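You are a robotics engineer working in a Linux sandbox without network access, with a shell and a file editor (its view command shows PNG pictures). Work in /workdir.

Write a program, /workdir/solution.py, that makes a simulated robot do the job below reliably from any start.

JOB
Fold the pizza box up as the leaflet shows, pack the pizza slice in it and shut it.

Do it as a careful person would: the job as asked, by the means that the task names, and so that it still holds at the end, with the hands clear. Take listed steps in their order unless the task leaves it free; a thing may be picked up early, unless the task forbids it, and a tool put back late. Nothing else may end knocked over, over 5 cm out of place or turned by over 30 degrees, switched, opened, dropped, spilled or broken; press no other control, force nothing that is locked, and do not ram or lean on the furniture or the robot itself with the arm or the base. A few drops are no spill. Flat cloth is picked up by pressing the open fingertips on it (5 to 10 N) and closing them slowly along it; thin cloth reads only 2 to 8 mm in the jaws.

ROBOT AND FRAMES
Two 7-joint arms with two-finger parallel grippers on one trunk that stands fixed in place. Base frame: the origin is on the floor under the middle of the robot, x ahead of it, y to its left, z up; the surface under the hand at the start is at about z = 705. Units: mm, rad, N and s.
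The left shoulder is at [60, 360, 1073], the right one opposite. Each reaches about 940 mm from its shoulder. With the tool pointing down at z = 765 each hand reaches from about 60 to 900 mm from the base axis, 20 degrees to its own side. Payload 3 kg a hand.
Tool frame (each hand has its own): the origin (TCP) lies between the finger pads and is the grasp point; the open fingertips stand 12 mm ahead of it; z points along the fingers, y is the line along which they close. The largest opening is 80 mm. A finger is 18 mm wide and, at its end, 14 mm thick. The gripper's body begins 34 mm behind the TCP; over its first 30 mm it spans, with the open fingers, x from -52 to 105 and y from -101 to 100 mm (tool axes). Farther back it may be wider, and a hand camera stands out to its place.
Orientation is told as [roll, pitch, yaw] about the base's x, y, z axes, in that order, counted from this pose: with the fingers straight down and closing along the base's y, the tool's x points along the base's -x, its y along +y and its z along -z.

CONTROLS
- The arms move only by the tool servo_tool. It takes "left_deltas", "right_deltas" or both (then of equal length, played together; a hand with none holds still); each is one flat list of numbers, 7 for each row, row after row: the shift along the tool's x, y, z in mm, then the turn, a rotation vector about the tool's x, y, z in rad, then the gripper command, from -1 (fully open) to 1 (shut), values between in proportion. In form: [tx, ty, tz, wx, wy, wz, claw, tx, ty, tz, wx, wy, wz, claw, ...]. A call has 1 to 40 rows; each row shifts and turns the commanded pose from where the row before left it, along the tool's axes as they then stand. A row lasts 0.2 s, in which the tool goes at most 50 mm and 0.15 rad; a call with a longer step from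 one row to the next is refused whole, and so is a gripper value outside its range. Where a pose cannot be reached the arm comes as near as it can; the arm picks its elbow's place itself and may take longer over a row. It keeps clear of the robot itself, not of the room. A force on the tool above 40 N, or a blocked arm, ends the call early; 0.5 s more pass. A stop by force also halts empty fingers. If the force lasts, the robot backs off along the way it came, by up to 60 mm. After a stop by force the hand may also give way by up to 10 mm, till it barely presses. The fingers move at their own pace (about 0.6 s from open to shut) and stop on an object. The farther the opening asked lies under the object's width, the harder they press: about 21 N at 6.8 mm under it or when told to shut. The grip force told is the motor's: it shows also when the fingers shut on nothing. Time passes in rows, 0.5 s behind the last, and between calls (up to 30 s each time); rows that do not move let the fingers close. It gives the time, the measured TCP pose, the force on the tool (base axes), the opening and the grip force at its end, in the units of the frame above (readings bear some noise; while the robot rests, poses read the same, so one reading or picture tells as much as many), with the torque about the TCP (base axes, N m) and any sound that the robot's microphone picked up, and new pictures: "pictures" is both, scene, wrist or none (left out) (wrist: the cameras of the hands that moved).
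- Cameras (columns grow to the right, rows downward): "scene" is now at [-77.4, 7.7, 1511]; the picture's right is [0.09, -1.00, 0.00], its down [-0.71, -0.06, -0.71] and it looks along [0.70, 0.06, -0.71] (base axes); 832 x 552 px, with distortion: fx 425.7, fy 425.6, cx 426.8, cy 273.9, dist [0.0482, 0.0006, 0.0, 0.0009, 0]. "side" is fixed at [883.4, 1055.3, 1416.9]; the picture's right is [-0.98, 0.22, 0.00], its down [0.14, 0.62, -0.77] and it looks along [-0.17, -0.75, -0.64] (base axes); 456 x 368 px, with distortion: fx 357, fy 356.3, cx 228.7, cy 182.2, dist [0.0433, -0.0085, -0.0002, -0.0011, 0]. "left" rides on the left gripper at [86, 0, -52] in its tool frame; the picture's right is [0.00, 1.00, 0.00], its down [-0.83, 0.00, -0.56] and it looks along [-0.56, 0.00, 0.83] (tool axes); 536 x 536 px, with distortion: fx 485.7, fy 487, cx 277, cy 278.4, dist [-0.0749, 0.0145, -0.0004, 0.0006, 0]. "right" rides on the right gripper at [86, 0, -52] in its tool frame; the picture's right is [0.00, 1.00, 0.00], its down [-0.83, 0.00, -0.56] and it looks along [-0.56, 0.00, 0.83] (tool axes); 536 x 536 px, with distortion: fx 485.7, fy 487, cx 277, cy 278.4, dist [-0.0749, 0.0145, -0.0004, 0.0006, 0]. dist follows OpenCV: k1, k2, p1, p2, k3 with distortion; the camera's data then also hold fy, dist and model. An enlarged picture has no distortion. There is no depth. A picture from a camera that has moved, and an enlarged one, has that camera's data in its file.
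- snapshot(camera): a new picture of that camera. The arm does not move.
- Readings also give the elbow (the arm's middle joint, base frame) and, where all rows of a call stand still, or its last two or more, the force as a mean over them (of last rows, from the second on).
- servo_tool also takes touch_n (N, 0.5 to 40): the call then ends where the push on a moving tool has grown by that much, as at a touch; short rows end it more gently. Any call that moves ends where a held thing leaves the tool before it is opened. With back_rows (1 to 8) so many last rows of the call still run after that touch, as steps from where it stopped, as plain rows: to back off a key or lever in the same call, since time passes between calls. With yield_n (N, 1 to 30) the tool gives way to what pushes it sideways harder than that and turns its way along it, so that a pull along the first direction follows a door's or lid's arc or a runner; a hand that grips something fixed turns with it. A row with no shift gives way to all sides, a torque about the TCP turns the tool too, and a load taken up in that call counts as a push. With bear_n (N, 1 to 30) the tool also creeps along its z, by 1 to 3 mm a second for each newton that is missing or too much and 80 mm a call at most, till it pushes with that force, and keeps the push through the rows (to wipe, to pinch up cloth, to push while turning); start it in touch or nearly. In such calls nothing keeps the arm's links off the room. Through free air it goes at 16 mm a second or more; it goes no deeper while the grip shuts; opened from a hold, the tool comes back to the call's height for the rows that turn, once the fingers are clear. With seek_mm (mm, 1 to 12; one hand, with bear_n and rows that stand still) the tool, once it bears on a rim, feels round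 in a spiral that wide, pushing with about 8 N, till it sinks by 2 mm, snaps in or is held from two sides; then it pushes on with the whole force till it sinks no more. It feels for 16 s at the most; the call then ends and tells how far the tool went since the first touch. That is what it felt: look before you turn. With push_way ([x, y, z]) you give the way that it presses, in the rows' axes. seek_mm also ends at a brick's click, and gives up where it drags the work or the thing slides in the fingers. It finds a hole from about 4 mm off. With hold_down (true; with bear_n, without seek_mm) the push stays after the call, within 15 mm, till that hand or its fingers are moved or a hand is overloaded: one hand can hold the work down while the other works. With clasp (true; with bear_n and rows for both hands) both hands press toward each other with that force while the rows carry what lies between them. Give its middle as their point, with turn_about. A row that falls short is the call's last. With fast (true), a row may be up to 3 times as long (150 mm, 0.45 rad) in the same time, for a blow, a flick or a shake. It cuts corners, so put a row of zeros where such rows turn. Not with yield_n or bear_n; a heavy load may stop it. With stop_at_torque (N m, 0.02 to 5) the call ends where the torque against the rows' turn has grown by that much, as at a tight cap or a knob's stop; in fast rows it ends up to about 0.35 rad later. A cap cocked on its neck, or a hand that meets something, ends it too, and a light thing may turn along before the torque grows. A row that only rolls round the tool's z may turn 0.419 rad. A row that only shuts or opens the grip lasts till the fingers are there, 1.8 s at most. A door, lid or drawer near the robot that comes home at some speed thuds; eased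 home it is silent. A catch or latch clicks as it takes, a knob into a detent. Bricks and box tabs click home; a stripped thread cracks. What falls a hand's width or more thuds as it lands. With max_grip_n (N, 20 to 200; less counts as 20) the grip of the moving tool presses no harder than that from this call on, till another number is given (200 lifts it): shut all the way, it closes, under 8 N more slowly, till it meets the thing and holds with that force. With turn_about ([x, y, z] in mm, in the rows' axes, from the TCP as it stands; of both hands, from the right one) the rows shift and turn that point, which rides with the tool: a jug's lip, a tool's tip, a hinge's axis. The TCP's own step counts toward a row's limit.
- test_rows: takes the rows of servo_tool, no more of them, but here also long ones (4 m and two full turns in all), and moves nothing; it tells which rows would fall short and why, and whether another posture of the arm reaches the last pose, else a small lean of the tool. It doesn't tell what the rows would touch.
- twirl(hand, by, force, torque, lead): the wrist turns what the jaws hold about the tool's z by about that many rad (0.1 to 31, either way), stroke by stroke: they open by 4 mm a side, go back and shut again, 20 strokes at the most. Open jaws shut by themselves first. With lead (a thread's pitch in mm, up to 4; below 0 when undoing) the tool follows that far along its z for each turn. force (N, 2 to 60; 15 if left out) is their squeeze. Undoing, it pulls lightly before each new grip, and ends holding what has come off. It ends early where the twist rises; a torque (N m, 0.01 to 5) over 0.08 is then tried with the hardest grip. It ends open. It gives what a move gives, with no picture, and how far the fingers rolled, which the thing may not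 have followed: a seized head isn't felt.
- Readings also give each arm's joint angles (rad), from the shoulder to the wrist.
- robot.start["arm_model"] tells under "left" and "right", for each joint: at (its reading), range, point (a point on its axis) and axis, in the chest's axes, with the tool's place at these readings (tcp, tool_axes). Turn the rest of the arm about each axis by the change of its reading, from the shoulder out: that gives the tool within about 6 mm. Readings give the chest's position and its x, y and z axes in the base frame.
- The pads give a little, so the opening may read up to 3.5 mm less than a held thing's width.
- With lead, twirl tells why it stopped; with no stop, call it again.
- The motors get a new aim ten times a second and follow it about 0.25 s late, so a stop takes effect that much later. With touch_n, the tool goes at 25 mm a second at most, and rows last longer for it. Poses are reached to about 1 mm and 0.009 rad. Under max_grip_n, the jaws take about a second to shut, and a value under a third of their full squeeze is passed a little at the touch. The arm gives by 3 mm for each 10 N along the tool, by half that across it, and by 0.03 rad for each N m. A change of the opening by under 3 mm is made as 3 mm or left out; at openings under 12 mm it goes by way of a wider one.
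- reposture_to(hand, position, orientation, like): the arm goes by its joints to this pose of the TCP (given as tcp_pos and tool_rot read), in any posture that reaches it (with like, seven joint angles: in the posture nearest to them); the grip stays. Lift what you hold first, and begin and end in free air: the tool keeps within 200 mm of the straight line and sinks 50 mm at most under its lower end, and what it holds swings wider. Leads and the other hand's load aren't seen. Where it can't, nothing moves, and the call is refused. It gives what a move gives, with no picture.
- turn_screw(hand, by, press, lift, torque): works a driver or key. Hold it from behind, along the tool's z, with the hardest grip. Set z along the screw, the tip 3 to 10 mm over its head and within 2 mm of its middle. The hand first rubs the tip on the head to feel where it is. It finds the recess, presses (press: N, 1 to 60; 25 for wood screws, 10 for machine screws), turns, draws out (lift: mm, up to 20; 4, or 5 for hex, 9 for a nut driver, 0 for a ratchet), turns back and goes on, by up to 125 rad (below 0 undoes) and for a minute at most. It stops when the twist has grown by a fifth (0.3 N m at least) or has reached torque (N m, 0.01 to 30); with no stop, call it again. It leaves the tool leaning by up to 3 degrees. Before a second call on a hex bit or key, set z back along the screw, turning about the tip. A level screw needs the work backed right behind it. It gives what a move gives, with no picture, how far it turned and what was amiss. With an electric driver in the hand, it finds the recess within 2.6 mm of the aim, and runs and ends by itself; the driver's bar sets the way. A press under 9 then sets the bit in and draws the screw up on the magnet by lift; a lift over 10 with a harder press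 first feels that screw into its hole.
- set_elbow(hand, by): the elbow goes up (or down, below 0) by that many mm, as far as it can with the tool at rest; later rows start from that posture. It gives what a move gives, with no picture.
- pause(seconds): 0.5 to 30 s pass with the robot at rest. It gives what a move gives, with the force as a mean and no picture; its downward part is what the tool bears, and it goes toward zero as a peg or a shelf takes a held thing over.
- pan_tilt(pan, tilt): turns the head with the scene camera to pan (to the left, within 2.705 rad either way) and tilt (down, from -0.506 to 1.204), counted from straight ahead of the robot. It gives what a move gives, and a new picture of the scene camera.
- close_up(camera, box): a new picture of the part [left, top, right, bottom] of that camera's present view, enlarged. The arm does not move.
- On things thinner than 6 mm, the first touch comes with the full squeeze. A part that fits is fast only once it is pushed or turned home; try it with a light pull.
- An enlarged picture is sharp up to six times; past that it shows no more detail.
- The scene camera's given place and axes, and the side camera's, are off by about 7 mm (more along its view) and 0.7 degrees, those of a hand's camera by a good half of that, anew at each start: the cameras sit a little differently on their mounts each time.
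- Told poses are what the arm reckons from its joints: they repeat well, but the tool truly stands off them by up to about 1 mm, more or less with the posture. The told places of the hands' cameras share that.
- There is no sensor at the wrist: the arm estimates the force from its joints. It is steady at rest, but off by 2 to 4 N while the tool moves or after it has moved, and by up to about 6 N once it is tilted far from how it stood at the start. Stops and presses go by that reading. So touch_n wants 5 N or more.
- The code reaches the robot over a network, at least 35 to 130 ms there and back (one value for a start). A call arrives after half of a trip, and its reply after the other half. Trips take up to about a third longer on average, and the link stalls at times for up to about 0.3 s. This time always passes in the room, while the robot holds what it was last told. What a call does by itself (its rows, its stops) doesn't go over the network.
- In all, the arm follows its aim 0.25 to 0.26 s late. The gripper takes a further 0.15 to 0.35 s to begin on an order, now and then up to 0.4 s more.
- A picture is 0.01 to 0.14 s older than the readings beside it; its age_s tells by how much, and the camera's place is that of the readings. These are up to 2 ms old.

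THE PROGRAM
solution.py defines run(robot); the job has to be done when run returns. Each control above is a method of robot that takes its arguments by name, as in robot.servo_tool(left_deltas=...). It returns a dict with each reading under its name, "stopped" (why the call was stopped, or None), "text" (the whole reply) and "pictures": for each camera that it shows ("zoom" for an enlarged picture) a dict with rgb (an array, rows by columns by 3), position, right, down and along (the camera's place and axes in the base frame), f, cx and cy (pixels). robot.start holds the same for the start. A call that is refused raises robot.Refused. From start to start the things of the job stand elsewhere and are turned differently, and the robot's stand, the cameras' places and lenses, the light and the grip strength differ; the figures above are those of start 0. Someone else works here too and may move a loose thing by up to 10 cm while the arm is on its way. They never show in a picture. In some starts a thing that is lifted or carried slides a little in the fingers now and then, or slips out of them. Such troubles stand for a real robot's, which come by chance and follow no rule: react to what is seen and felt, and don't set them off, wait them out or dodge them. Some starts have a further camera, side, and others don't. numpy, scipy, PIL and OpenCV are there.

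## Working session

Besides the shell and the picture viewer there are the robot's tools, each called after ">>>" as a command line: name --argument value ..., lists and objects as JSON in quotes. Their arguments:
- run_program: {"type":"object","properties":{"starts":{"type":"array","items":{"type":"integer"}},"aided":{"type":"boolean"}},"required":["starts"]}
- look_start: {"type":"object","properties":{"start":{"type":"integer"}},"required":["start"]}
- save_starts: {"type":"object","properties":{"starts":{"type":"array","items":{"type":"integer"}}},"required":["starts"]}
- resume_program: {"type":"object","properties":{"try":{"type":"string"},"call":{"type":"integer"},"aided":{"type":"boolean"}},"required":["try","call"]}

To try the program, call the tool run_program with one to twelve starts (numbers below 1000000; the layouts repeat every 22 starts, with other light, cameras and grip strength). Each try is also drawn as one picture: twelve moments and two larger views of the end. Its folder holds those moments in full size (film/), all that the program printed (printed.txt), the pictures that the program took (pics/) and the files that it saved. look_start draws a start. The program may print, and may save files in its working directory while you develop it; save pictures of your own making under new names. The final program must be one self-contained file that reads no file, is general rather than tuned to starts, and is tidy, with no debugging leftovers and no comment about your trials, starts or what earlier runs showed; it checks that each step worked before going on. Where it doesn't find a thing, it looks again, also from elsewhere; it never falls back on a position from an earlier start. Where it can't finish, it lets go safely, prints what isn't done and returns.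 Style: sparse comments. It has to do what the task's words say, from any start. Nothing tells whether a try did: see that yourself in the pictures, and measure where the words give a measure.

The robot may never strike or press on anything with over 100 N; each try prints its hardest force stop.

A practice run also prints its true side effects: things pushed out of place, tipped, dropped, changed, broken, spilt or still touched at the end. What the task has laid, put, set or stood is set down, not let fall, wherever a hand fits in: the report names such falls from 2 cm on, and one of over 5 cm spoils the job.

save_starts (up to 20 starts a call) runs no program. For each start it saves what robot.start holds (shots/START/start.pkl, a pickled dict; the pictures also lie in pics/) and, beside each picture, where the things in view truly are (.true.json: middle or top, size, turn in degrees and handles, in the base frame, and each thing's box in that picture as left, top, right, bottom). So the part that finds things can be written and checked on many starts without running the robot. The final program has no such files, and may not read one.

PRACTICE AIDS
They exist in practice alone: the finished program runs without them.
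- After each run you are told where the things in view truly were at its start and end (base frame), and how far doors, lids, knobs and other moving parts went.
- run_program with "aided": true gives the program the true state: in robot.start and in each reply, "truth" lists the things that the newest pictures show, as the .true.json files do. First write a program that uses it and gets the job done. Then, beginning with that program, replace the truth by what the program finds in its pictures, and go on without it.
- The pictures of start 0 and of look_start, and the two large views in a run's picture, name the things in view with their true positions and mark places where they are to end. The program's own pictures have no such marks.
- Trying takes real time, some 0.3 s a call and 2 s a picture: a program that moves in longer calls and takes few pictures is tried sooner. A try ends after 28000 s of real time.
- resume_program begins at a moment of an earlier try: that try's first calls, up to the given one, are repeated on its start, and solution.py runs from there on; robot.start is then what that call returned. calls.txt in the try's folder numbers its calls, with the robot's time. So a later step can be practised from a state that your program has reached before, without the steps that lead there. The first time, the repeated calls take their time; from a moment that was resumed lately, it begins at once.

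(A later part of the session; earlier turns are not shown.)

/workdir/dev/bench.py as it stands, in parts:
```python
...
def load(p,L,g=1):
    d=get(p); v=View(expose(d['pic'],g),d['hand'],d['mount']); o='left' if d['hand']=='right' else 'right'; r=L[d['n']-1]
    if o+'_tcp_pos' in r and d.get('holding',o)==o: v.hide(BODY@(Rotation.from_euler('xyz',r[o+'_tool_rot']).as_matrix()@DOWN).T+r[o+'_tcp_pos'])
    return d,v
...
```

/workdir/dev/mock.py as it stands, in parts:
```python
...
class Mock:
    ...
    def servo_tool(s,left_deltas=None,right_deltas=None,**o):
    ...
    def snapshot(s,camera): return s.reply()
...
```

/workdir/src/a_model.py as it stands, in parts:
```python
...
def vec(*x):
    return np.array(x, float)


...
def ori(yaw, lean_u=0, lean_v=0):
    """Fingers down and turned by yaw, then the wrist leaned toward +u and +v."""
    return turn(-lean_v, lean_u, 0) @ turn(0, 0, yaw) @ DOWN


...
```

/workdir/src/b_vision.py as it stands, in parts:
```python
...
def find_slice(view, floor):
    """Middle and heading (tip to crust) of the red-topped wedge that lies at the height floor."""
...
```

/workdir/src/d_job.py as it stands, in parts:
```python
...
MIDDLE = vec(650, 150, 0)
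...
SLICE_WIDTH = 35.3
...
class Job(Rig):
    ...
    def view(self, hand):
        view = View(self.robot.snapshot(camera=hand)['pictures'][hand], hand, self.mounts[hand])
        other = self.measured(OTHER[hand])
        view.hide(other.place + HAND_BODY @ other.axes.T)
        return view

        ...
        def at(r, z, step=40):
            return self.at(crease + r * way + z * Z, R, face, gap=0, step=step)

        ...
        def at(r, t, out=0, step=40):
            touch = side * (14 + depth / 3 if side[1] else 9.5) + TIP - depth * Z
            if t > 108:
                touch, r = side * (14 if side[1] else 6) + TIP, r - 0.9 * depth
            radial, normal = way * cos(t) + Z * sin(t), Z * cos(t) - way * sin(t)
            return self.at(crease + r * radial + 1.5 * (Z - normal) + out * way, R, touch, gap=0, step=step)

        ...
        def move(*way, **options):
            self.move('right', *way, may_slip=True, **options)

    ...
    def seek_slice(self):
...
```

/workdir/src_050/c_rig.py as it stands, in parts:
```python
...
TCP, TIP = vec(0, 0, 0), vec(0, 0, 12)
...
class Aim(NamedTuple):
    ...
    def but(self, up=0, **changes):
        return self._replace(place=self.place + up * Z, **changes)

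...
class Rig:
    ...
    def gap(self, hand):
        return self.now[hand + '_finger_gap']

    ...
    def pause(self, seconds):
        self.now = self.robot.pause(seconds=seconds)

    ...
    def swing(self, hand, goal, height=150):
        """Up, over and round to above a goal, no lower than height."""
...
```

```bash
cd /workdir; tail -32 runs/039_start0/solution.py; echo ------; tail -22 runs/038_start0/solution.py; echo -----; grep -n "def take" -A22 runs/041_start0/solution.py; tail -25 runs/039_start0/calls.txt | cut -c1-200
```

```text
    if not g.mock: print('   hoisted',g.F(h).round(1),g.ang(*CAM)); g.robot.pause(seconds=5)
    g.a['back']=b=0.58*to
    if g.mock: g.a['back']=0
    g.go(**{h:[(*P(x),1,8) for x in np.linspace(to,b,5)]+[(*P(b),c)]*3+[P(b,60)]}); g.a['back']=b
def raise_back(g,h,to=91,wait=6,t0=12):
    c,n=A(0,74.1,1.5),A(0,1,0)
    def P(t,out=0):
        l=np.interp(t,(20,85),(30,8)); R=ori(-90,0,l)
        return g.W(c+197*(n*np.cos(rad(t))+Z*np.sin(rad(t)))+out*n,R,A(-11,0,-3))
    p=P(t0,15); g.a['back']=b=0.5*g.a['back']
    g.go(**{h:swing(g,h,*P(t0,45),claw=1,z=170)+[(*p,1,25)]})
    for t in np.linspace(t0,to,7)[1:]:
        g.a['back']=max(t,b)
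        g.go(**{h:[(*P(x),1,8) for x in(t-(to-t0)/12,t)]})
    if not g.mock: print('   back',g.F(h).round(1),g.ang(*CAM))
    if wait:
        g.robot.pause(seconds=wait)
        g.go(**{h:[(*P(t),1,15) for t in np.linspace(to,50,5)]+[P(50,35)]}); g.a['back']=52
def run(robot):
    g=Rig(robot); h='right'; p,R=g.cmd[h]
    def rd(): return f"{g.r['right_finger_gap']}/{g.r['right_gripper_force']}"+('*' if g.r['stopped'] else '')
    def sl():
        t=things(robot.snapshot(camera='right'))['pizza slice']; return np.round(A(*t['centre'])-g.r['right_tcp_pos'],0),t['tilt']
    for w in(33,31.5,30,28.5):
        g.go(right=[(p,R,claw_of(42))]*4,max_grip_n=20); o=[]; print(sl())
        for k in range(5):
            g.go(right=[(p,R,claw_of(w))]); o.append(rd())
        g.go(right=[(p+30*Z,R,None,5)]); o+=[rd(),sl()]
        g.r=robot.pause(seconds=8); o+=[rd(),sl()]
        g.go(right=[(p+1*Z,R,None,5)])
        print(w,*o)
    g.go(right=[(p,R,claw_of(46))]*4+[(p+60*Z,R)],pictures='wrist'); print(things(g.r).get('pizza slice'))
------
    c,n=A(0,74.1,1.5),A(0,1,0)
    def P(t,out=0):
        l=np.interp(t,(20,85),(30,8)); R=ori(-90,0,l)
        return g.W(c+197*(n*np.cos(rad(t))+Z*np.sin(rad(t)))+out*n,R,A(-11,0,-3))
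    p=P(t0,15); g.a['back']=b=0.5*g.a['back']
    g.go(**{h:swing(g,h,*P(t0,45),claw=1,z=170)+[(*p,1,25)]})
    for t in np.linspace(t0,to,7)[1:]:
        g.a['back']=max(t,b)
        g.go(**{h:[(*P(x),1,8) for x in(t-(to-t0)/12,t)]})
    if not g.mock: print('   back',g.F(h).round(1),g.ang(*CAM))
    if wait:
        g.robot.pause(seconds=wait)
        g.go(**{h:[(*P(t),1,15) for t in np.linspace(to,50,5)]+[P(50,35)]}); g.a['back']=52
def run(robot):
    g=Rig(robot); h='right'; p,R=g.cmd[h]
    def rd(): return f"{g.r['right_finger_gap']}/{g.r['right_gripper_force']}"
    for w in(35,34,33,32,31,35,0,35):
        g.go(right=[(p,R,claw_of(46))]*4,max_grip_n=20); o=[]
        for k in range(4):
            g.go(right=[(p,R,claw_of(w))]*(2 if k else 1)); o.append(rd())
        print(w,*o)
    g.go(right=[(p,R,claw_of(46))]*4+[(p+60*Z,R)],pictures='wrist'); print(things(g.r).get('pizza slice'))
-----
342:def take(g,p,R,w=35.3):
343-    h='right'
344-    g.go(right=swing(g,h,p,R,claw=claw_of(w+16))+[(p,R,None,20)],max_grip_n=20)
345-    g.go(right=[(p,R,claw_of(w+7))]); g.go(right=[(p,R,claw_of(w-4.5))]); print('   grip',g.r['right_finger_gap'],g.r['right_gripper_force'])
346-    P=lambda z:g.W((8,3,33.5+z),ori(0),A(0,0,0))
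347-    g.go(right=[(p+20*Z,R,None,7),(p+85*Z,R,None,15),(*P(85),None,20),(*P(10),None,15),(*P(0),None,4)]); print('   down',g.r['right_finger_gap'],g.r['right_gripper_force'],g.F(h))
348-    g.go(right=[(*P(0),claw_of(46))]); g.go(right=[(*P(90),None,20)],pictures='wrist'); print(things(g.r).get('pizza slice'))
349-def run(robot):
350-    g=Rig(robot); CAM[:]=['side','scene']; h='right'
351-    if g.mock:
352-        g.frame(578,81,5); g.a.update(near=89,far=89,near_front=90,near_back=81,far_front=90,far_back=81,front=90,top=90,inner=90,near_wing=95,far_wing=95,flap=32)
353-        swing(g,'left',*g.W((-50,250,150),ori(-90))); elbow(g,'left',55)
354-    g.mark('x',*CAM)
355-    push(g,'left','flap',0,49.5,ori(0,0,-5),113,6,d=12); g.mark('push',*CAM)
356-    g.dirty|={'right'}
357-    swing(g,'left',*g.W((-50,280,150),ori(-90)))
358-    hold_edge(g); g.mark('hold',*CAM)
359-    hoist(g,'left',53); g.mark('hoist',*CAM)
360-    if g.mock: g.a['back']=48
361-    raise_back(g,'left'); g.mark('back',*CAM)
362-    if g.mock: g.a.update(back=34,lid=9)
363-    swing(g,'left',*g.W((-50,330,250),ori(0,0,20)),z=250)
364-    take(g,A(690,-124.7,740),ori(2)); g.mark('packed',*CAM)
347 665.6 s servo_tool
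348 665.7 s snapshot
349 666.9 s servo_tool
350 667.6 s servo_tool
351 668.4 s servo_tool
352 669.1 s servo_tool
353 669.9 s servo_tool
354 671.7 s servo_tool
355 671.7 s snapshot
356 680.3 s pause
357 680.3 s snapshot
358 682.1 s servo_tool
359 683.5 s servo_tool
360 683.5 s snapshot
361 685.3 s servo_tool
362 686.0 s servo_tool
363 686.8 s servo_tool
364 687.5 s servo_tool
365 688.3 s servo_tool
366 690.0 s servo_tool
367 690.1 s snapshot
368 698.7 s pause
369 698.7 s snapshot
370 700.5 s servo_tool
371 702.3 s servo_tool
```

```bash
cd /workdir; cp -r src src_053; cat > src/x.py <<'EOF'

def run(robot):
    import pickle
    job = Job(robot)
    T={t['name']:t for t in robot.start['truth']}
    job.pose=MIDDLE
    job.plate=vec(*T['pizza plate']['centre'][:2]) if 'pizza plate' in T else vec(640,-170)
    job.swing('left',job.aim['left']._replace(place=vec(450,480,1000)))
    piece=job.seek_slice()
    out=[]
    def rd(r): return f"{r['right_finger_gap']}/{r['right_gripper_force']}"
    for k,(d,w) in enumerate(((2,80),(3,80),(3,42),(4.5,80),(4.5,42),(7,80),(7,42))):
        for _ in range(2 if k==0 else 1):
            grip = job.at(vec(8, 0, 35), ori(0), TCP, piece, gap=SLICE_WIDTH + 16)
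            job.swing('right', grip.but(up=70), 100)
            piece=find_slice(job.view('right'),5)
        grip = job.at(vec(8, 0, 35), ori(0), TCP, piece, gap=SLICE_WIDTH + 16)
        job.move('right', grip.but(step=20), max_grip_n=20)
        job.move('right', grip.but(gap=w)); job.pause(0.6); t0=job.now['t']; g0=job.gap('right')
        P=[robot.snapshot(camera='right')['pictures']['right']['rgb'][::1]]
        job.move('right', grip.but(up=0.4,gap=SLICE_WIDTH - d),may_slip=True)
        o=[f"[{job.now['t']-t0:.1f}{'!' if job.now['stopped'] else ''}]",rd(job.now)]
        for i in range(16):
            r=robot.snapshot(camera='right'); P.append(r['pictures']['right']['rgb'])
        job.pause(0.5); o+=[rd(job.now),f"{job.now['t']-t0:.1f}"]
        print(d,w,*o)
        out.append((d,w,g0,job.gap('right'),np.array(P)[:,250:]))
        job.move('right', grip.but(gap=SLICE_WIDTH + 16),may_slip=True)
        job.move('right', grip.but(up=80))
    pickle.dump(out,open('film.pkl','wb'))
EOF
src/mk x; echo ok
```

```text
ok
```

>>> run_program --starts '[5,7]' --aided true

```text
start 5: the program ran to its end; ended at 89 s after 188 calls; force stops 0; side effects: pizza slice broken; picture: runs/054_start5/film.png
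truly, at the start (base frame, mm): pizza box middle [637.0, 255.0, 706.0], turned 14.0 degrees; pizza slice middle [630.0, -77.0, 726.0], turned -93.0 degrees; pizza box inside top [637.0, 257.0, 708.0], turned 14.0 degrees; pizza plate middle [635.0, -77.0, 714.0], turned -93.0 degrees; pizza box left back ear middle [511.0, 327.0, 706.0], turned to 0.0 degrees (shut 90.0, open 0.0); pizza box left lid wing middle [497.0, 433.0, 706.0], turned to 0.0 degrees (shut 90.0, open 0.0); pizza box left side middle [534.0, 230.0, 706.0], turned to -0.0 degrees (shut 90.0, open 0.0); pizza box back wall middle [613.0, 356.0, 706.0], turned to -0.0 degrees (shut 90.0, open 0.0); pizza box lid middle [589.0, 452.0, 706.0], turned to 0.0 degrees (shut 90.0, open 0.0); pizza box left front ear middle [558.0, 133.0, 706.0], turned to -0.0 degrees (shut 90.0, open 0.0); pizza box inner wall middle [677.0, 91.0, 706.0], turned to -0.0 degrees (shut 90.0, open 0.0); pizza box wall top middle [670.0, 122.0, 706.0], turned to -0.0 degrees (shut 90.0, open 0.0); pizza box lid flap middle [567.0, 543.0, 706.0], turned to 0.0 degrees (shut 90.0, open 0.0); pizza box front wall middle [662.0, 154.0, 706.0], turned to -0.0 degrees (shut 90.0, open 0.0); pizza box right lid wing middle [680.0, 477.0, 706.0], turned to 0.0 degrees (shut 90.0, open 0.0); pizza box right back ear middle [716.0, 378.0, 706.0], turned to 0.0 degrees (shut 90.0, open 0.0)
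truly, at the end (base frame, mm): pizza box middle [637.0, 255.0, 706.0], turned 14.0 degrees; pizza slice middle [632.0, -89.0, 726.0], turned -97.0 degrees; pizza box inside top [637.0, 257.0, 708.0], turned 14.0 degrees; pizza plate middle [635.0, -77.0, 714.0], turned -93.0 degrees; pizza box inner wall middle [677.0, 91.0, 706.0], turned to -0.0 degrees (shut 90.0, open 0.0); pizza box wall top middle [670.0, 122.0, 706.0], turned to -0.0 degrees (shut 90.0, open 0.0); pizza box left front ear middle [558.0, 133.0, 706.0], turned to -0.0 degrees (shut 90.0, open 0.0); pizza box front wall middle [662.0, 154.0, 706.0], turned to -0.0 degrees (shut 90.0, open 0.0); pizza box left lid wing middle [497.0, 433.0, 706.0], turned to 0.0 degrees (shut 90.0, open 0.0); coffee mill drawer middle [768.0, -370.0, 737.0], slid to 0.0 (shut 0.0, open 75.0); pizza box right front ear middle [764.0, 183.0, 706.0], turned to -0.0 degrees (shut 90.0, open 0.0); pizza box lid flap middle [567.0, 543.0, 706.0], turned to 0.0 degrees (shut 90.0, open 0.0); coffee mill middle [790.0, -370.0, 788.0], turned -90.0 degrees; pizza box lid middle [589.0, 452.0, 706.0], turned to 0.0 degrees (shut 90.0, open 0.0); coffee pad middle [900.0, -275.0, 723.0], turned 0.0 degrees; pizza box left back ear middle [511.0, 327.0, 706.0], turned to 0.0 degrees (shut 90.0, open 0.0)
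truly, parts that move: pizza box left back ear turns from 90 (shut) to 0 (open) degrees: 0 at the start, 0 to 0 on the way, 0 at the end; pizza box left lid wing turns from 90 (shut) to 0 (open) degrees: 0 at the start, 0 to 0 on the way, 0 at the end; pizza box left side turns from 90 (shut) to 0 (open) degrees: -0 at the start, -0 to -0 on the way, -0 at the end; pizza box back wall turns from 90 (shut) to 0 (open) degrees: -0 at the start, -0 to -0 on the way, -0 at the end; pizza box lid turns from 90 (shut) to 0 (open) degrees: 0 at the start, 0 to 0 on the way, 0 at the end; pizza box left front ear turns from 90 (shut) to 0 (open) degrees: -0 at the start, -0 to -0 on the way, -0 at the end; pizza box inner wall turns from 90 (shut) to 0 (open) degrees: -0 at the start, -0 to -0 on the way, -0 at the end; pizza box wall top turns from 90 (shut) to 0 (open) degrees: -0 at the start, -0 to -0 on the way, -0 at the end
2 80 [3.3] 33.4/1.3 33.2/1.6 5.6
3 80 [3.3] 32.6/2.3 32.4/1.7 5.6
3 42 [1.4] 32.0/3.8 31.8/2.5 3.7
4.5 80 [3.2] 30.8/4.5 30.8/4.9 5.5
4.5 42 [1.4] 30.6/5.2 30.4/4.2 3.7
7 80 [3.7] 26.6/31.2 28.4/0.9 6.0
7 42 [1.6] 28.8/1.0 28.8/0.7 3.9

start 7: the program ran to its end; ended at 95 s after 189 calls; force stops 0; side effects: pizza slice broken; picture: runs/054_start7/film.png
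truly, at the start (base frame, mm): pizza box middle [654.0, 172.0, 706.0], turned -20.0 degrees; pizza slice middle [665.0, -188.0, 726.0], turned -89.0 degrees; pizza box inside top [654.0, 174.0, 708.0], turned -20.0 degrees; pizza plate middle [669.0, -188.0, 714.0], turned -89.0 degrees; pizza box inner wall middle [597.0, 13.0, 706.0], turned to -0.0 degrees (shut 90.0, open 0.0); pizza box left side middle [554.0, 208.0, 706.0], turned to -0.0 degrees (shut 90.0, open 0.0); pizza box left back ear middle [588.0, 302.0, 706.0], turned to 0.0 degrees (shut 90.0, open 0.0); pizza box wall top middle [608.0, 43.0, 706.0], turned to -0.0 degrees (shut 90.0, open 0.0); pizza box right front ear middle [720.0, 42.0, 706.0], turned to -0.0 degrees (shut 90.0, open 0.0); pizza box left front ear middle [520.0, 114.0, 706.0], turned to -0.0 degrees (shut 90.0, open 0.0); pizza box front wall middle [619.0, 74.0, 706.0], turned to -0.0 degrees (shut 90.0, open 0.0); coffee mill middle [790.0, -470.0, 788.0], turned -90.0 degrees; pizza box left lid wing middle [634.0, 397.0, 706.0], turned to 0.0 degrees (shut 90.0, open 0.0); pizza box back wall middle [689.0, 270.0, 706.0], turned to -0.0 degrees (shut 90.0, open 0.0); coffee pad middle [900.0, -375.0, 723.0], turned 0.0 degrees; coffee pad middle [900.0, -375.0, 711.0], turned 0.0 degrees
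truly, at the end (base frame, mm): pizza box middle [654.0, 172.0, 706.0], turned -20.0 degrees; pizza slice middle [666.0, -172.0, 726.0], turned -91.0 degrees; pizza box inside top [654.0, 174.0, 708.0], turned -20.0 degrees; pizza plate middle [669.0, -188.0, 714.0], turned -89.0 degrees; pizza box inner wall middle [597.0, 13.0, 706.0], turned to -0.0 degrees (shut 90.0, open 0.0); pizza box right front ear middle [720.0, 42.0, 706.0], turned to -0.0 degrees (shut 90.0, open 0.0); pizza box wall top middle [608.0, 43.0, 706.0], turned to -0.0 degrees (shut 90.0, open 0.0); pizza box front wall middle [619.0, 74.0, 706.0], turned to -0.0 degrees (shut 90.0, open 0.0); coffee pad middle [900.0, -375.0, 723.0], turned 0.0 degrees; coffee pad middle [900.0, -375.0, 711.0], turned 0.0 degrees; coffee mill middle [790.0, -470.0, 788.0], turned -90.0 degrees; pizza box right side middle [754.0, 136.0, 706.0], turned to -0.0 degrees (shut 90.0, open 0.0); pizza box left front ear middle [520.0, 114.0, 706.0], turned to -0.0 degrees (shut 90.0, open 0.0); pizza box left lid wing middle [634.0, 397.0, 706.0], turned to 0.0 degrees (shut 90.0, open 0.0); pizza box left back ear middle [588.0, 302.0, 706.0], turned to 0.0 degrees (shut 90.0, open 0.0); pizza box left side middle [554.0, 208.0, 706.0], turned to -0.0 degrees (shut 90.0, open 0.0)
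truly, parts that move: pizza box inner wall turns from 90 (shut) to 0 (open) degrees: -0 at the start, -0 to -0 on the way, -0 at the end; pizza box left side turns from 90 (shut) to 0 (open) degrees: -0 at the start, -0 to -0 on the way, -0 at the end; pizza box left back ear turns from 90 (shut) to 0 (open) degrees: 0 at the start, 0 to 0 on the way, 0 at the end; pizza box wall top turns from 90 (shut) to 0 (open) degrees: -0 at the start, -0 to -0 on the way, -0 at the end; pizza box right front ear turns from 90 (shut) to 0 (open) degrees: -0 at the start, -0 to -0 on the way, -0 at the end; pizza box left front ear turns from 90 (shut) to 0 (open) degrees: -0 at the start, -0 to -0 on the way, -0 at the end; pizza box front wall turns from 90 (shut) to 0 (open) degrees: -0 at the start, -0 to -0 on the way, -0 at the end; pizza box left lid wing turns from 90 (shut) to 0 (open) degrees: 0 at the start, 0 to 0 on the way, 0 at the end
2 80 [2.2] 33.3/0.5 33.3/0.6 5.3
3 80 [2.4] 32.6/1.3 32.6/1.1 5.5
3 42 [1.4] 32.2/3.0 31.8/2.5 4.5
4.5 80 [2.6] 31.1/2.5 31.1/2.8 5.8
4.5 42 [1.8!] 27.0/13.1 31.1/1.4 4.9
7 80 [2.4] 28.5/6.3 28.9/1.4 5.5
7 42 [1.3] 29.2/1.9 28.9/1.7 4.7
```

```bash
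cd /workdir; cat > dev/film.py <<'EOF'
import pickle,sys,numpy as np,cv2
for run in sys.argv[1:]:
    O=pickle.load(open(f'runs/{run}/film.pkl','rb'))
    for d,w,g0,g1,P in O:
        cv2.imwrite('/tmp/c.png',np.hstack([P[0],P[-1]])[:,:,::-1]); break
EOF
python3 dev/film.py 054_start5; sed -n 30,60p runs/054_start5/calls.txt | tr '\n' ';'
```

```text
30 16.8 s pause;31 17.7 s servo_tool;32 18.7 s servo_tool;33 19.7 s servo_tool;34 19.8 s snapshot;35 21.2 s servo_tool;36 22.3 s servo_tool;37 23.5 s pause;38 23.6 s snapshot;39 26.8 s servo_tool;40 26.8 s snapshot;41 26.9 s snapshot;42 27.0 s snapshot;43 27.1 s snapshot;44 27.1 s snapshot;45 27.2 s snapshot;46 27.3 s snapshot;47 27.4 s snapshot;48 27.4 s snapshot;49 27.5 s snapshot;50 27.6 s snapshot;51 27.7 s snapshot;52 27.7 s snapshot;53 27.8 s snapshot;54 27.9 s snapshot;55 28.0 s snapshot;56 29.1 s pause;57 30.0 s servo_tool;58 31.0 s servo_tool;59 31.9 s servo_tool;60 32.0 s snapshot;
```

View /tmp/c.png

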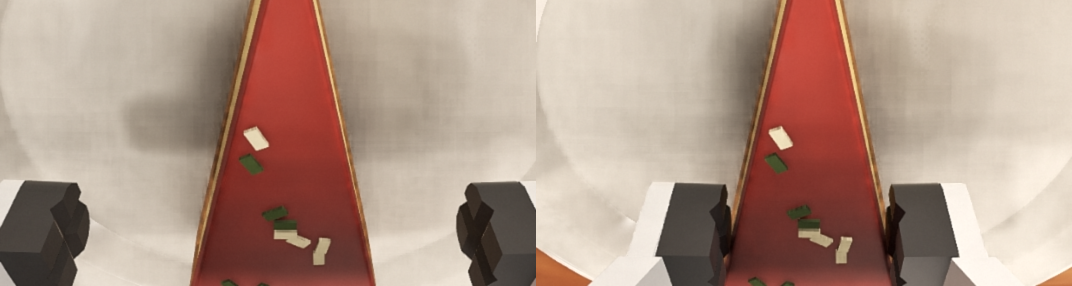

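```bash
cd /workdir; cat > src/x.py <<'EOF'

def run(robot):
    import pickle
    job = Job(robot)
    job.pose=MIDDLE
    job.plate=vec(650,-130)
    job.swing('left',job.aim['left']._replace(place=vec(450,480,1000)))
    piece=job.seek_slice()
    out=[]
    def rd(r): return f"{r['right_finger_gap']}/{r['right_gripper_force']}"
    for k,(d,w,mg) in enumerate(((3,80,20),(3,80,200),(3,42,200),(3,42,20),(4.5,80,200),(4.5,80,20),(4.5,42,200),(4.5,42,20),(6,80,200),(6,80,20))):
        for _ in range(2 if k==0 else 1):
            grip = job.at(vec(8, 0, 35), ori(0), TCP, piece, gap=SLICE_WIDTH + 16)
            job.swing('right', grip.but(up=70), 100)
            piece=find_slice(job.view('right'),5)
        grip = job.at(vec(8, 0, 35), ori(0), TCP, piece, gap=SLICE_WIDTH + 16)
        job.move('right', grip.but(up=3,step=20), max_grip_n=mg)
        job.move('right', grip.but(up=3,gap=w)); job.pause(0.6); t0=job.now['t']; g0=job.gap('right')
        P=[robot.snapshot(camera='right')['pictures']['right']['rgb'][::1]]; A=[0]
        job.move('right', grip.but(gap=SLICE_WIDTH - d),may_slip=True)
        o=[f"[{job.now['t']-t0:.1f}{'!' if job.now['stopped'] else ''}]",rd(job.now)]
        for i in range(30 if w==80 else 18):
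            r=robot.snapshot(camera='right'); P.append(r['pictures']['right']['rgb']); A.append(r['pictures']['right'].get('age_s'))
        job.pause(0.5); o+=[rd(job.now),f"{job.now['t']-t0:.1f}"]
        print(d,w,mg,*o)
        out.append((d,w,mg,g0,job.gap('right'),np.array(P)[:,400:]))
        job.move('right', grip.but(gap=SLICE_WIDTH + 16),may_slip=True)
        job.move('right', grip.but(up=80))
    pickle.dump(out,open('film.pkl','wb'))
EOF
src/mk x; echo ok
```

```text
ok
```

>>> run_program --starts '[5,7]'

```text
start 5: the program ran to its end; ended at 128 s after 364 calls; force stops 0; side effects: pizza slice broken; picture: runs/055_start5/film.png
truly, at the start (base frame, mm): pizza box middle [637.0, 255.0, 706.0], turned 14.0 degrees; pizza slice middle [630.0, -77.0, 726.0], turned -93.0 degrees; pizza box inside top [637.0, 257.0, 708.0], turned 14.0 degrees; pizza plate middle [635.0, -77.0, 714.0], turned -93.0 degrees; pizza box left back ear middle [511.0, 327.0, 706.0], turned to 0.0 degrees (shut 90.0, open 0.0); pizza box left lid wing middle [497.0, 433.0, 706.0], turned to 0.0 degrees (shut 90.0, open 0.0); pizza box left side middle [534.0, 230.0, 706.0], turned to -0.0 degrees (shut 90.0, open 0.0); pizza box back wall middle [613.0, 356.0, 706.0], turned to -0.0 degrees (shut 90.0, open 0.0); pizza box lid middle [589.0, 452.0, 706.0], turned to 0.0 degrees (shut 90.0, open 0.0); pizza box left front ear middle [558.0, 133.0, 706.0], turned to -0.0 degrees (shut 90.0, open 0.0); pizza box inner wall middle [677.0, 91.0, 706.0], turned to -0.0 degrees (shut 90.0, open 0.0); pizza box wall top middle [670.0, 122.0, 706.0], turned to -0.0 degrees (shut 90.0, open 0.0); pizza box lid flap middle [567.0, 543.0, 706.0], turned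 to 0.0 degrees (shut 90.0, open 0.0); pizza box front wall middle [662.0, 154.0, 706.0], turned to -0.0 degrees (shut 90.0, open 0.0); pizza box right lid wing middle [680.0, 477.0, 706.0], turned to 0.0 degrees (shut 90.0, open 0.0); pizza box right back ear middle [716.0, 378.0, 706.0], turned to 0.0 degrees (shut 90.0, open 0.0)
truly, at the end (base frame, mm): pizza box middle [637.0, 255.0, 706.0], turned 14.0 degrees; pizza slice middle [631.0, -96.0, 726.0], turned -92.0 degrees; pizza box inside top [637.0, 257.0, 708.0], turned 14.0 degrees; pizza plate middle [635.0, -77.0, 714.0], turned -93.0 degrees; pizza box inner wall middle [677.0, 91.0, 706.0], turned to -0.0 degrees (shut 90.0, open 0.0); pizza box wall top middle [670.0, 122.0, 706.0], turned to -0.0 degrees (shut 90.0, open 0.0); pizza box left front ear middle [558.0, 133.0, 706.0], turned to -0.0 degrees (shut 90.0, open 0.0); pizza box front wall middle [662.0, 154.0, 706.0], turned to -0.0 degrees (shut 90.0, open 0.0); pizza box left lid wing middle [497.0, 433.0, 706.0], turned to 0.0 degrees (shut 90.0, open 0.0); coffee mill drawer middle [768.0, -370.0, 737.0], slid to 0.0 (shut 0.0, open 75.0); coffee mill middle [790.0, -370.0, 788.0], turned -90.0 degrees; pizza box lid flap middle [567.0, 543.0, 706.0], turned to 0.0 degrees (shut 90.0, open 0.0); pizza box lid middle [589.0, 452.0, 706.0], turned to 0.0 degrees (shut 90.0, open 0.0); pizza box right front ear middle [764.0, 183.0, 706.0], turned to -0.0 degrees (shut 90.0, open 0.0); coffee pad middle [900.0, -275.0, 723.0], turned 0.0 degrees; coffee pad middle [900.0, -275.0, 711.0], turned 0.0 degrees
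truly, parts that move: pizza box left back ear turns from 90 (shut) to 0 (open) degrees: 0 at the start, 0 to 0 on the way, 0 at the end; pizza box left lid wing turns from 90 (shut) to 0 (open) degrees: 0 at the start, 0 to 0 on the way, 0 at the end; pizza box left side turns from 90 (shut) to 0 (open) degrees: -0 at the start, -0 to -0 on the way, -0 at the end; pizza box back wall turns from 90 (shut) to 0 (open) degrees: -0 at the start, -0 to -0 on the way, -0 at the end; pizza box lid turns from 90 (shut) to 0 (open) degrees: 0 at the start, 0 to 0 on the way, 0 at the end; pizza box left front ear turns from 90 (shut) to 0 (open) degrees: -0 at the start, -0 to -0 on the way, -0 at the end; pizza box inner wall turns from 90 (shut) to 0 (open) degrees: -0 at the start, -0 to -0 on the way, -0 at the end; pizza box wall top turns from 90 (shut) to 0 (open) degrees: -0 at the start, -0 to -0 on the way, -0 at the end
3 80 20 [1.4] 64.0/0.1 32.4/2.3 4.8
3 80 200 [2.0!] 31.8/0.1 32.0/0.5 5.4
3 42 200 [1.3] 32.0/0.0 32.0/0.1 3.8
3 42 20 [1.4] 34.0/0.0 34.0/0.1 3.8
4.5 80 200 [1.7!] 30.6/1.0 30.6/1.1 5.1
4.5 80 20 [1.3] 63.6/0.0 30.8/1.4 4.7
4.5 42 200 [1.3!] 29.6/2.5 29.6/2.4 3.7
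4.5 42 20 [1.5!] 29.6/2.6 29.6/2.2 3.9
6 80 200 [1.7!] 23.8/17.5 29.0/0.3 5.1
6 80 20 [1.3] 62.4/0.1 29.2/0.4 4.7

start 7: the program ran to its end; ended at 143 s after 360 calls; force stops 0; side effects: none; picture: runs/055_start7/film.png
truly, at the start (base frame, mm): pizza box middle [654.0, 172.0, 706.0], turned -20.0 degrees; pizza slice middle [665.0, -188.0, 726.0], turned -89.0 degrees; pizza box inside top [654.0, 174.0, 708.0], turned -20.0 degrees; pizza plate middle [669.0, -188.0, 714.0], turned -89.0 degrees; pizza box inner wall middle [597.0, 13.0, 706.0], turned to -0.0 degrees (shut 90.0, open 0.0); pizza box left side middle [554.0, 208.0, 706.0], turned to -0.0 degrees (shut 90.0, open 0.0); pizza box left back ear middle [588.0, 302.0, 706.0], turned to 0.0 degrees (shut 90.0, open 0.0); pizza box wall top middle [608.0, 43.0, 706.0], turned to -0.0 degrees (shut 90.0, open 0.0); pizza box right front ear middle [720.0, 42.0, 706.0], turned to -0.0 degrees (shut 90.0, open 0.0); pizza box left front ear middle [520.0, 114.0, 706.0], turned to -0.0 degrees (shut 90.0, open 0.0); pizza box front wall middle [619.0, 74.0, 706.0], turned to -0.0 degrees (shut 90.0, open 0.0); coffee mill middle [790.0, -470.0, 788.0], turned -90.0 degrees; pizza box left lid wing middle [634.0, 397.0, 706.0], turned to 0.0 degrees (shut 90.0, open 0.0); pizza box back wall middle [689.0, 270.0, 706.0], turned to -0.0 degrees (shut 90.0, open 0.0); coffee pad middle [900.0, -375.0, 723.0], turned 0.0 degrees; coffee pad middle [900.0, -375.0, 711.0], turned 0.0 degrees
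truly, at the end (base frame, mm): pizza box middle [654.0, 172.0, 706.0], turned -20.0 degrees; pizza slice middle [668.0, -172.0, 726.0], turned -89.0 degrees; pizza box inside top [654.0, 174.0, 708.0], turned -20.0 degrees; pizza plate middle [669.0, -188.0, 714.0], turned -89.0 degrees; pizza box inner wall middle [597.0, 13.0, 706.0], turned to -0.0 degrees (shut 90.0, open 0.0); pizza box right front ear middle [720.0, 42.0, 706.0], turned to -0.0 degrees (shut 90.0, open 0.0); pizza box wall top middle [608.0, 43.0, 706.0], turned to -0.0 degrees (shut 90.0, open 0.0); pizza box front wall middle [619.0, 74.0, 706.0], turned to -0.0 degrees (shut 90.0, open 0.0); coffee pad middle [900.0, -375.0, 711.0], turned 0.0 degrees; coffee mill middle [790.0, -470.0, 788.0], turned -90.0 degrees; pizza box right side middle [754.0, 136.0, 706.0], turned to -0.0 degrees (shut 90.0, open 0.0); pizza box left front ear middle [520.0, 114.0, 706.0], turned to -0.0 degrees (shut 90.0, open 0.0); pizza box left lid wing middle [634.0, 397.0, 706.0], turned to 0.0 degrees (shut 90.0, open 0.0); pizza box left back ear middle [588.0, 302.0, 706.0], turned to 0.0 degrees (shut 90.0, open 0.0); pizza box left side middle [554.0, 208.0, 706.0], turned to -0.0 degrees (shut 90.0, open 0.0); pizza box lid middle [722.0, 362.0, 706.0], turned to 0.0 degrees (shut 90.0, open 0.0)
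truly, parts that move: pizza box inner wall turns from 90 (shut) to 0 (open) degrees: -0 at the start, -0 to -0 on the way, -0 at the end; pizza box left side turns from 90 (shut) to 0 (open) degrees: -0 at the start, -0 to -0 on the way, -0 at the end; pizza box left back ear turns from 90 (shut) to 0 (open) degrees: 0 at the start, 0 to 0 on the way, 0 at the end; pizza box wall top turns from 90 (shut) to 0 (open) degrees: -0 at the start, -0 to -0 on the way, -0 at the end; pizza box right front ear turns from 90 (shut) to 0 (open) degrees: -0 at the start, -0 to -0 on the way, -0 at the end; pizza box left front ear turns from 90 (shut) to 0 (open) degrees: -0 at the start, -0 to -0 on the way, -0 at the end; pizza box front wall turns from 90 (shut) to 0 (open) degrees: -0 at the start, -0 to -0 on the way, -0 at the end; pizza box left lid wing turns from 90 (shut) to 0 (open) degrees: 0 at the start, 0 to 0 on the way, 0 at the end
3 80 20 [1.5] 40.0/0.1 32.6/1.6 6.5
3 80 200 [2.0!] 27.8/12.0 32.6/0.9 6.9
3 42 200 [1.4] 32.6/0.2 32.6/0.3 4.8
3 42 20 [1.4] 32.6/1.3 32.6/1.3 4.8
4.5 80 200 [1.4] 31.4/3.1 31.1/2.3 6.4
4.5 80 20 [1.4] 42.5/0.1 31.1/1.9 6.4
4.5 42 200 [2.0!] 30.3/0.0 31.1/1.9 5.4
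4.5 42 20 [1.5] 30.7/2.4 30.3/1.8 4.9
6 80 200 [1.4] 30.0/4.9 30.0/1.8 6.4
6 80 20 [1.5] 40.0/0.0 30.0/2.3 6.4
```

```bash
cd /workdir; cat > dev/film.py <<'EOF'
import pickle,sys,numpy as np,cv2
for run in sys.argv[1:]:
    O=pickle.load(open(f'runs/{run}/film.pkl','rb')); print(run)
    for d,w,mg,g0,g1,P in O:
        G=P.astype(np.float32).mean(3); last=G[-1]
        row=last[45:70].mean(0); dr=np.diff(cv2.GaussianBlur(row[None],(1,1),0)[0])
        xl=60+np.argmin(dr[60:170]); xr=380+np.argmax(dr[380:490])
        out=[]
        for g in G[1:]:
            s=[]
            for x in (xl,xr):
                T=last[42:75,x-10:x+16] if x==xl else last[42:75,x-16:x+10]
                m=cv2.matchTemplate(g[42:75],T,cv2.TM_SQDIFF)[0]
                lo,hi=(0,250) if x==xl else (280,len(m)); i=lo+np.argmin(m[lo:hi]); i=min(max(i,1),len(m)-2)
                s.append(i+0.5*(m[i-1]-m[i+1])/(m[i-1]-2*m[i]+m[i+1]))
            out.append(s[1]-s[0])
        out=np.array(out); print(d,w,mg,' '.join(f'{g1+(o-out[-1])/4.65:.1f}' for o in out))
EOF
python3 dev/film.py 055_start5 055_start7
```

```text
055_start5
3 80 20 65.4 63.8 63.6 59.2 59.2 56.1 54.6 54.6 50.1 50.1 50.0 45.6 45.5 42.4 41.0 41.0 36.5 36.5 34.9 34.5 33.7 32.9 32.8 32.6 32.5 32.5 32.4 32.4 32.4 32.4
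3 80 200 31.8 31.8 31.9 31.8 31.8 31.9 31.9 31.9 32.0 32.0 32.0 32.1 31.9 32.0 32.0 31.9 32.0 31.9 32.0 31.9 31.9 32.0 31.9 31.9 32.0 32.0 32.0 32.0 32.0 32.0
3 42 200 31.9 31.9 31.9 31.9 31.9 31.9 31.9 31.9 32.0 32.0 31.9 31.9 31.9 32.0 32.0 32.0 31.9 32.0
3 42 20 34.0 34.0 33.9 33.9 33.9 33.9 34.0 33.9 34.0 33.9 33.9 33.9 33.9 34.0 33.9 33.9 34.0 34.0
4.5 80 200 30.5 30.5 30.6 30.6 30.4 30.5 30.5 30.5 30.5 30.6 30.5 30.6 30.5 30.5 30.6 30.5 30.6 30.6 30.5 30.6 30.5 30.5 30.5 30.6 30.6 30.6 30.5 30.5 30.6 30.6
4.5 80 20 64.4 63.4 63.3 59.0 58.8 55.3 54.4 54.3 50.0 49.8 49.7 45.3 45.2 40.8 40.7 40.7 36.3 36.2 32.2 31.8 31.5 31.2 31.0 30.9 30.9 30.8 30.8 30.8 30.7 30.8
4.5 42 200 29.7 29.8 29.7 29.6 29.7 29.7 29.7 29.7 29.7 29.7 29.7 29.7 29.7 29.7 29.6 29.7 29.7 29.6
4.5 42 20 29.6 29.6 29.6 29.6 29.5 29.5 29.6 29.5 29.6 29.6 29.6 29.6 29.6 29.6 29.6 29.6 29.5 29.6
6 80 200 22.9 22.7 28.9 28.8 28.8 28.9 28.9 28.9 28.8 28.9 29.0 29.0 29.0 29.0 29.0 29.1 29.0 29.0 29.0 29.0 28.9 28.9 29.0 29.0 28.9 29.1 29.0 29.0 29.0 29.0
6 80 20 64.8 64.4 64.4 59.8 59.9 55.8 55.4 55.4 50.8 50.7 50.7 46.1 46.2 42.0 41.6 41.3 37.1 37.1 32.9 32.5 32.5 29.7 29.7 29.6 29.3 29.3 29.3 29.2 29.2 29.2
055_start7
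3 80 20 41.1 33.9 33.6 33.1 32.9 32.7 32.6 32.6 32.5 32.5 32.5 32.6 32.6 32.5 32.7 32.6 32.5 32.5 32.5 32.6 32.6 32.6 32.6 32.5 32.5 32.5 32.5 32.6 32.6 32.6
3 80 200 27.1 26.7 31.4 32.9 32.8 32.8 32.8 33.1 33.2 33.2 33.2 32.7 32.2 32.4 31.2 28.1 27.2 31.1 32.1 32.1 32.1 32.5 32.7 32.7 32.7 32.6 32.6 32.6 32.7 32.6
3 42 200 37.1 34.4 32.1 31.3 36.7 36.8 36.8 36.9 36.8 37.1 37.4 37.3 37.2 37.2 34.3 32.5 31.4 32.6
3 42 20 32.7 32.6 32.6 32.5 32.6 32.6 32.6 32.6 32.6 32.6 32.6 32.6 32.5 32.6 32.6 32.6 32.6 32.6
4.5 80 200 31.6 31.2 31.2 31.1 31.1 31.1 31.1 31.0 31.0 31.0 31.1 31.0 31.1 31.1 31.1 31.0 31.1 31.0 31.0 31.1 31.1 31.0 31.1 31.0 31.0 31.1 31.1 31.1 31.1 31.1
4.5 80 20 44.0 34.8 34.8 32.9 32.2 31.7 31.4 31.2 31.2 31.1 31.2 31.2 31.2 31.1 31.1 31.2 31.1 31.1 31.1 31.1 31.1 31.2 31.2 31.1 31.1 31.1 31.2 31.1 31.1 31.1
4.5 42 200 30.3 30.6 31.0 31.3 31.2 31.3 31.2 31.1 31.1 31.1 31.1 31.0 31.1 31.1 31.0 31.1 31.1 31.1
4.5 42 20 30.4 30.4 30.4 30.3 30.3 30.3 30.3 30.3 30.2 30.3 30.3 30.3 30.3 30.3 30.3 30.3 30.3 30.3
6 80 200 29.9 29.0 27.0 25.8 25.2 39.9 29.5 29.9 30.1 29.7 29.0 29.2 27.9 26.2 25.3 25.0 24.9 28.3 29.1 29.1 29.6 29.8 30.0 30.0 30.0 30.0 29.9 30.0 30.0 30.0
6 80 20 41.3 34.7 32.3 31.3 30.3 29.8 29.2 27.7 25.6 25.0 25.0 26.8 29.1 29.2 29.4 29.8 29.9 29.9 30.0 30.0 30.0 30.0 30.0 30.0 30.0 30.0 30.0 30.0 29.9 30.0
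```

```bash
cd /workdir; cat > src/x.py <<'EOF'

def run(robot):
    def go(l,r,n=1,**k):
        R=robot.servo_tool(left_deltas=[0,0,0,0,0,0,1-l/40]*n,right_deltas=[0,0,0,0,0,0,1-r/40]*n,pictures='none',**k); return R
    f=open('grip.txt','w')
    for mg in (20,200):
        for wl,wr in ((42.3,51.3),(80,42.3),(38,60)):
            L,Rr,T=[],[],[]
            for ask in np.arange(30,35.1,0.625):
                a=go(wl,wr,3,max_grip_n=mg); b=go(ask,ask); c=robot.pause(seconds=0.5)
                L.append(f"{a['left_finger_gap']-wl:+.1f}>{c['left_finger_gap']-ask:+.1f}"); Rr.append(f"{a['right_finger_gap']-wr:+.1f}>{c['right_finger_gap']-ask:+.1f}"); T.append(f"{b['t']-a['t']:.1f}")
            print(mg,'L',wl,*L,file=f); print(mg,'R',wr,*Rr,'|',*T,file=f,flush=True)
EOF
src/mk x; echo ok
```

```text
ok
```

>>> run_program --starts '[5,7]' --aided true

```text
start 5: the program ran to its end; ended at 248 s after 162 calls; force stops 0; side effects: none; picture: runs/056_start5/film.png
truly, at the start (base frame, mm): pizza box middle [637.0, 255.0, 706.0], turned 14.0 degrees; pizza slice middle [630.0, -77.0, 726.0], turned -93.0 degrees; pizza box inside top [637.0, 257.0, 708.0], turned 14.0 degrees; pizza plate middle [635.0, -77.0, 714.0], turned -93.0 degrees; pizza box left back ear middle [511.0, 327.0, 706.0], turned to 0.0 degrees (shut 90.0, open 0.0); pizza box left lid wing middle [497.0, 433.0, 706.0], turned to 0.0 degrees (shut 90.0, open 0.0); pizza box left side middle [534.0, 230.0, 706.0], turned to -0.0 degrees (shut 90.0, open 0.0); pizza box back wall middle [613.0, 356.0, 706.0], turned to -0.0 degrees (shut 90.0, open 0.0); pizza box lid middle [589.0, 452.0, 706.0], turned to 0.0 degrees (shut 90.0, open 0.0); pizza box left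 front ear middle [558.0, 133.0, 706.0], turned to -0.0 degrees (shut 90.0, open 0.0); pizza box inner wall middle [677.0, 91.0, 706.0], turned to -0.0 degrees (shut 90.0, open 0.0); pizza box wall top middle [670.0, 122.0, 706.0], turned to -0.0 degrees (shut 90.0, open 0.0); pizza box lid flap middle [567.0, 543.0, 706.0], turned to 0.0 degrees (shut 90.0, open 0.0); pizza box front wall middle [662.0, 154.0, 706.0], turned to -0.0 degrees (shut 90.0, open 0.0); pizza box right lid wing middle [680.0, 477.0, 706.0], turned to 0.0 degrees (shut 90.0, open 0.0); pizza box right back ear middle [716.0, 378.0, 706.0], turned to 0.0 degrees (shut 90.0, open 0.0)
truly, at the end (base frame, mm): pizza box middle [637.0, 255.0, 706.0], turned 14.0 degrees; pizza slice middle [630.0, -77.0, 726.0], turned -93.0 degrees; pizza box inside top [637.0, 257.0, 708.0], turned 14.0 degrees; pizza plate middle [635.0, -77.0, 714.0], turned -93.0 degrees; pizza box left back ear middle [511.0, 327.0, 706.0], turned to 0.0 degrees (shut 90.0, open 0.0); pizza box left lid wing middle [497.0, 433.0, 706.0], turned to 0.0 degrees (shut 90.0, open 0.0); pizza box left side middle [534.0, 230.0, 706.0], turned to -0.0 degrees (shut 90.0, open 0.0); pizza box back wall middle [613.0, 356.0, 706.0], turned to -0.0 degrees (shut 90.0, open 0.0); pizza box lid middle [589.0, 452.0, 706.0], turned to 0.0 degrees (shut 90.0, open 0.0); pizza box left front ear middle [558.0, 133.0, 706.0], turned to -0.0 degrees (shut 90.0, open 0.0); pizza box inner wall middle [677.0, 91.0, 706.0], turned to -0.0 degrees (shut 90.0, open 0.0); pizza box wall top middle [670.0, 122.0, 706.0], turned to -0.0 degrees (shut 90.0, open 0.0); pizza box lid flap middle [567.0, 543.0, 706.0], turned to 0.0 degrees (shut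 90.0, open 0.0); pizza box front wall middle [662.0, 154.0, 706.0], turned to -0.0 degrees (shut 90.0, open 0.0); pizza box right lid wing middle [680.0, 477.0, 706.0], turned to 0.0 degrees (shut 90.0, open 0.0); pizza box right back ear middle [716.0, 378.0, 706.0], turned to 0.0 degrees (shut 90.0, open 0.0)
truly, parts that move: pizza box left back ear turns from 90 (shut) to 0 (open) degrees: 0 at the start, 0 to 0 on the way, 0 at the end; pizza box left lid wing turns from 90 (shut) to 0 (open) degrees: 0 at the start, 0 to 0 on the way, 0 at the end; pizza box left side turns from 90 (shut) to 0 (open) degrees: -0 at the start, -0 to -0 on the way, -0 at the end; pizza box back wall turns from 90 (shut) to 0 (open) degrees: -0 at the start, -0 to -0 on the way, -0 at the end; pizza box lid turns from 90 (shut) to 0 (open) degrees: 0 at the start, 0 to 0 on the way, 0 at the end; pizza box left front ear turns from 90 (shut) to 0 (open) degrees: -0 at the start, -0 to -0 on the way, -0 at the end; pizza box inner wall turns from 90 (shut) to 0 (open) degrees: -0 at the start, -0 to -0 on the way, -0 at the end; pizza box wall top turns from 90 (shut) to 0 (open) degrees: -0 at the start, -0 to -0 on the way, -0 at the end

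start 7: the program ran to its end; ended at 239 s after 162 calls; force stops 0; side effects: none; picture: runs/056_start7/film.png
truly, at the start (base frame, mm): pizza box middle [654.0, 172.0, 706.0], turned -20.0 degrees; pizza slice middle [665.0, -188.0, 726.0], turned -89.0 degrees; pizza box inside top [654.0, 174.0, 708.0], turned -20.0 degrees; pizza plate middle [669.0, -188.0, 714.0], turned -89.0 degrees; pizza box inner wall middle [597.0, 13.0, 706.0], turned to -0.0 degrees (shut 90.0, open 0.0); pizza box left side middle [554.0, 208.0, 706.0], turned to -0.0 degrees (shut 90.0, open 0.0); pizza box left back ear middle [588.0, 302.0, 706.0], turned to 0.0 degrees (shut 90.0, open 0.0); pizza box wall top middle [608.0, 43.0, 706.0], turned to -0.0 degrees (shut 90.0, open 0.0); pizza box right front ear middle [720.0, 42.0, 706.0], turned to -0.0 degrees (shut 90.0, open 0.0); pizza box left front ear middle [520.0, 114.0, 706.0], turned to -0.0 degrees (shut 90.0, open 0.0); pizza box front wall middle [619.0, 74.0, 706.0], turned to -0.0 degrees (shut 90.0, open 0.0); coffee mill middle [790.0, -470.0, 788.0], turned -90.0 degrees; pizza box left lid wing middle [634.0, 397.0, 706.0], turned to 0.0 degrees (shut 90.0, open 0.0); pizza box back wall middle [689.0, 270.0, 706.0], turned to -0.0 degrees (shut 90.0, open 0.0); coffee pad middle [900.0, -375.0, 723.0], turned 0.0 degrees; coffee pad middle [900.0, -375.0, 711.0], turned 0.0 degrees
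truly, at the end (base frame, mm): pizza box middle [654.0, 172.0, 706.0], turned -20.0 degrees; pizza slice middle [665.0, -188.0, 726.0], turned -89.0 degrees; pizza box inside top [654.0, 174.0, 708.0], turned -20.0 degrees; pizza plate middle [669.0, -188.0, 714.0], turned -89.0 degrees; pizza box inner wall middle [597.0, 13.0, 706.0], turned to -0.0 degrees (shut 90.0, open 0.0); pizza box left side middle [554.0, 208.0, 706.0], turned to -0.0 degrees (shut 90.0, open 0.0); pizza box left back ear middle [588.0, 302.0, 706.0], turned to 0.0 degrees (shut 90.0, open 0.0); pizza box wall top middle [608.0, 43.0, 706.0], turned to -0.0 degrees (shut 90.0, open 0.0); pizza box right front ear middle [720.0, 42.0, 706.0], turned to -0.0 degrees (shut 90.0, open 0.0); pizza box left front ear middle [520.0, 114.0, 706.0], turned to -0.0 degrees (shut 90.0, open 0.0); pizza box front wall middle [619.0, 74.0, 706.0], turned to -0.0 degrees (shut 90.0, open 0.0); coffee mill middle [790.0, -470.0, 788.0], turned -90.0 degrees; pizza box left lid wing middle [634.0, 397.0, 706.0], turned to 0.0 degrees (shut 90.0, open 0.0); pizza box back wall middle [689.0, 270.0, 706.0], turned to -0.0 degrees (shut 90.0, open 0.0); coffee pad middle [900.0, -375.0, 723.0], turned 0.0 degrees; coffee pad middle [900.0, -375.0, 711.0], turned 0.0 degrees
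truly, parts that move: pizza box inner wall turns from 90 (shut) to 0 (open) degrees: -0 at the start, -0 to -0 on the way, -0 at the end; pizza box left side turns from 90 (shut) to 0 (open) degrees: -0 at the start, -0 to -0 on the way, -0 at the end; pizza box left back ear turns from 90 (shut) to 0 (open) degrees: 0 at the start, 0 to 0 on the way, 0 at the end; pizza box wall top turns from 90 (shut) to 0 (open) degrees: -0 at the start, -0 to -0 on the way, -0 at the end; pizza box right front ear turns from 90 (shut) to 0 (open) degrees: -0 at the start, -0 to -0 on the way, -0 at the end; pizza box left front ear turns from 90 (shut) to 0 (open) degrees: -0 at the start, -0 to -0 on the way, -0 at the end; pizza box front wall turns from 90 (shut) to 0 (open) degrees: -0 at the start, -0 to -0 on the way, -0 at the end; pizza box left lid wing turns from 90 (shut) to 0 (open) degrees: 0 at the start, 0 to 0 on the way, 0 at the end
```

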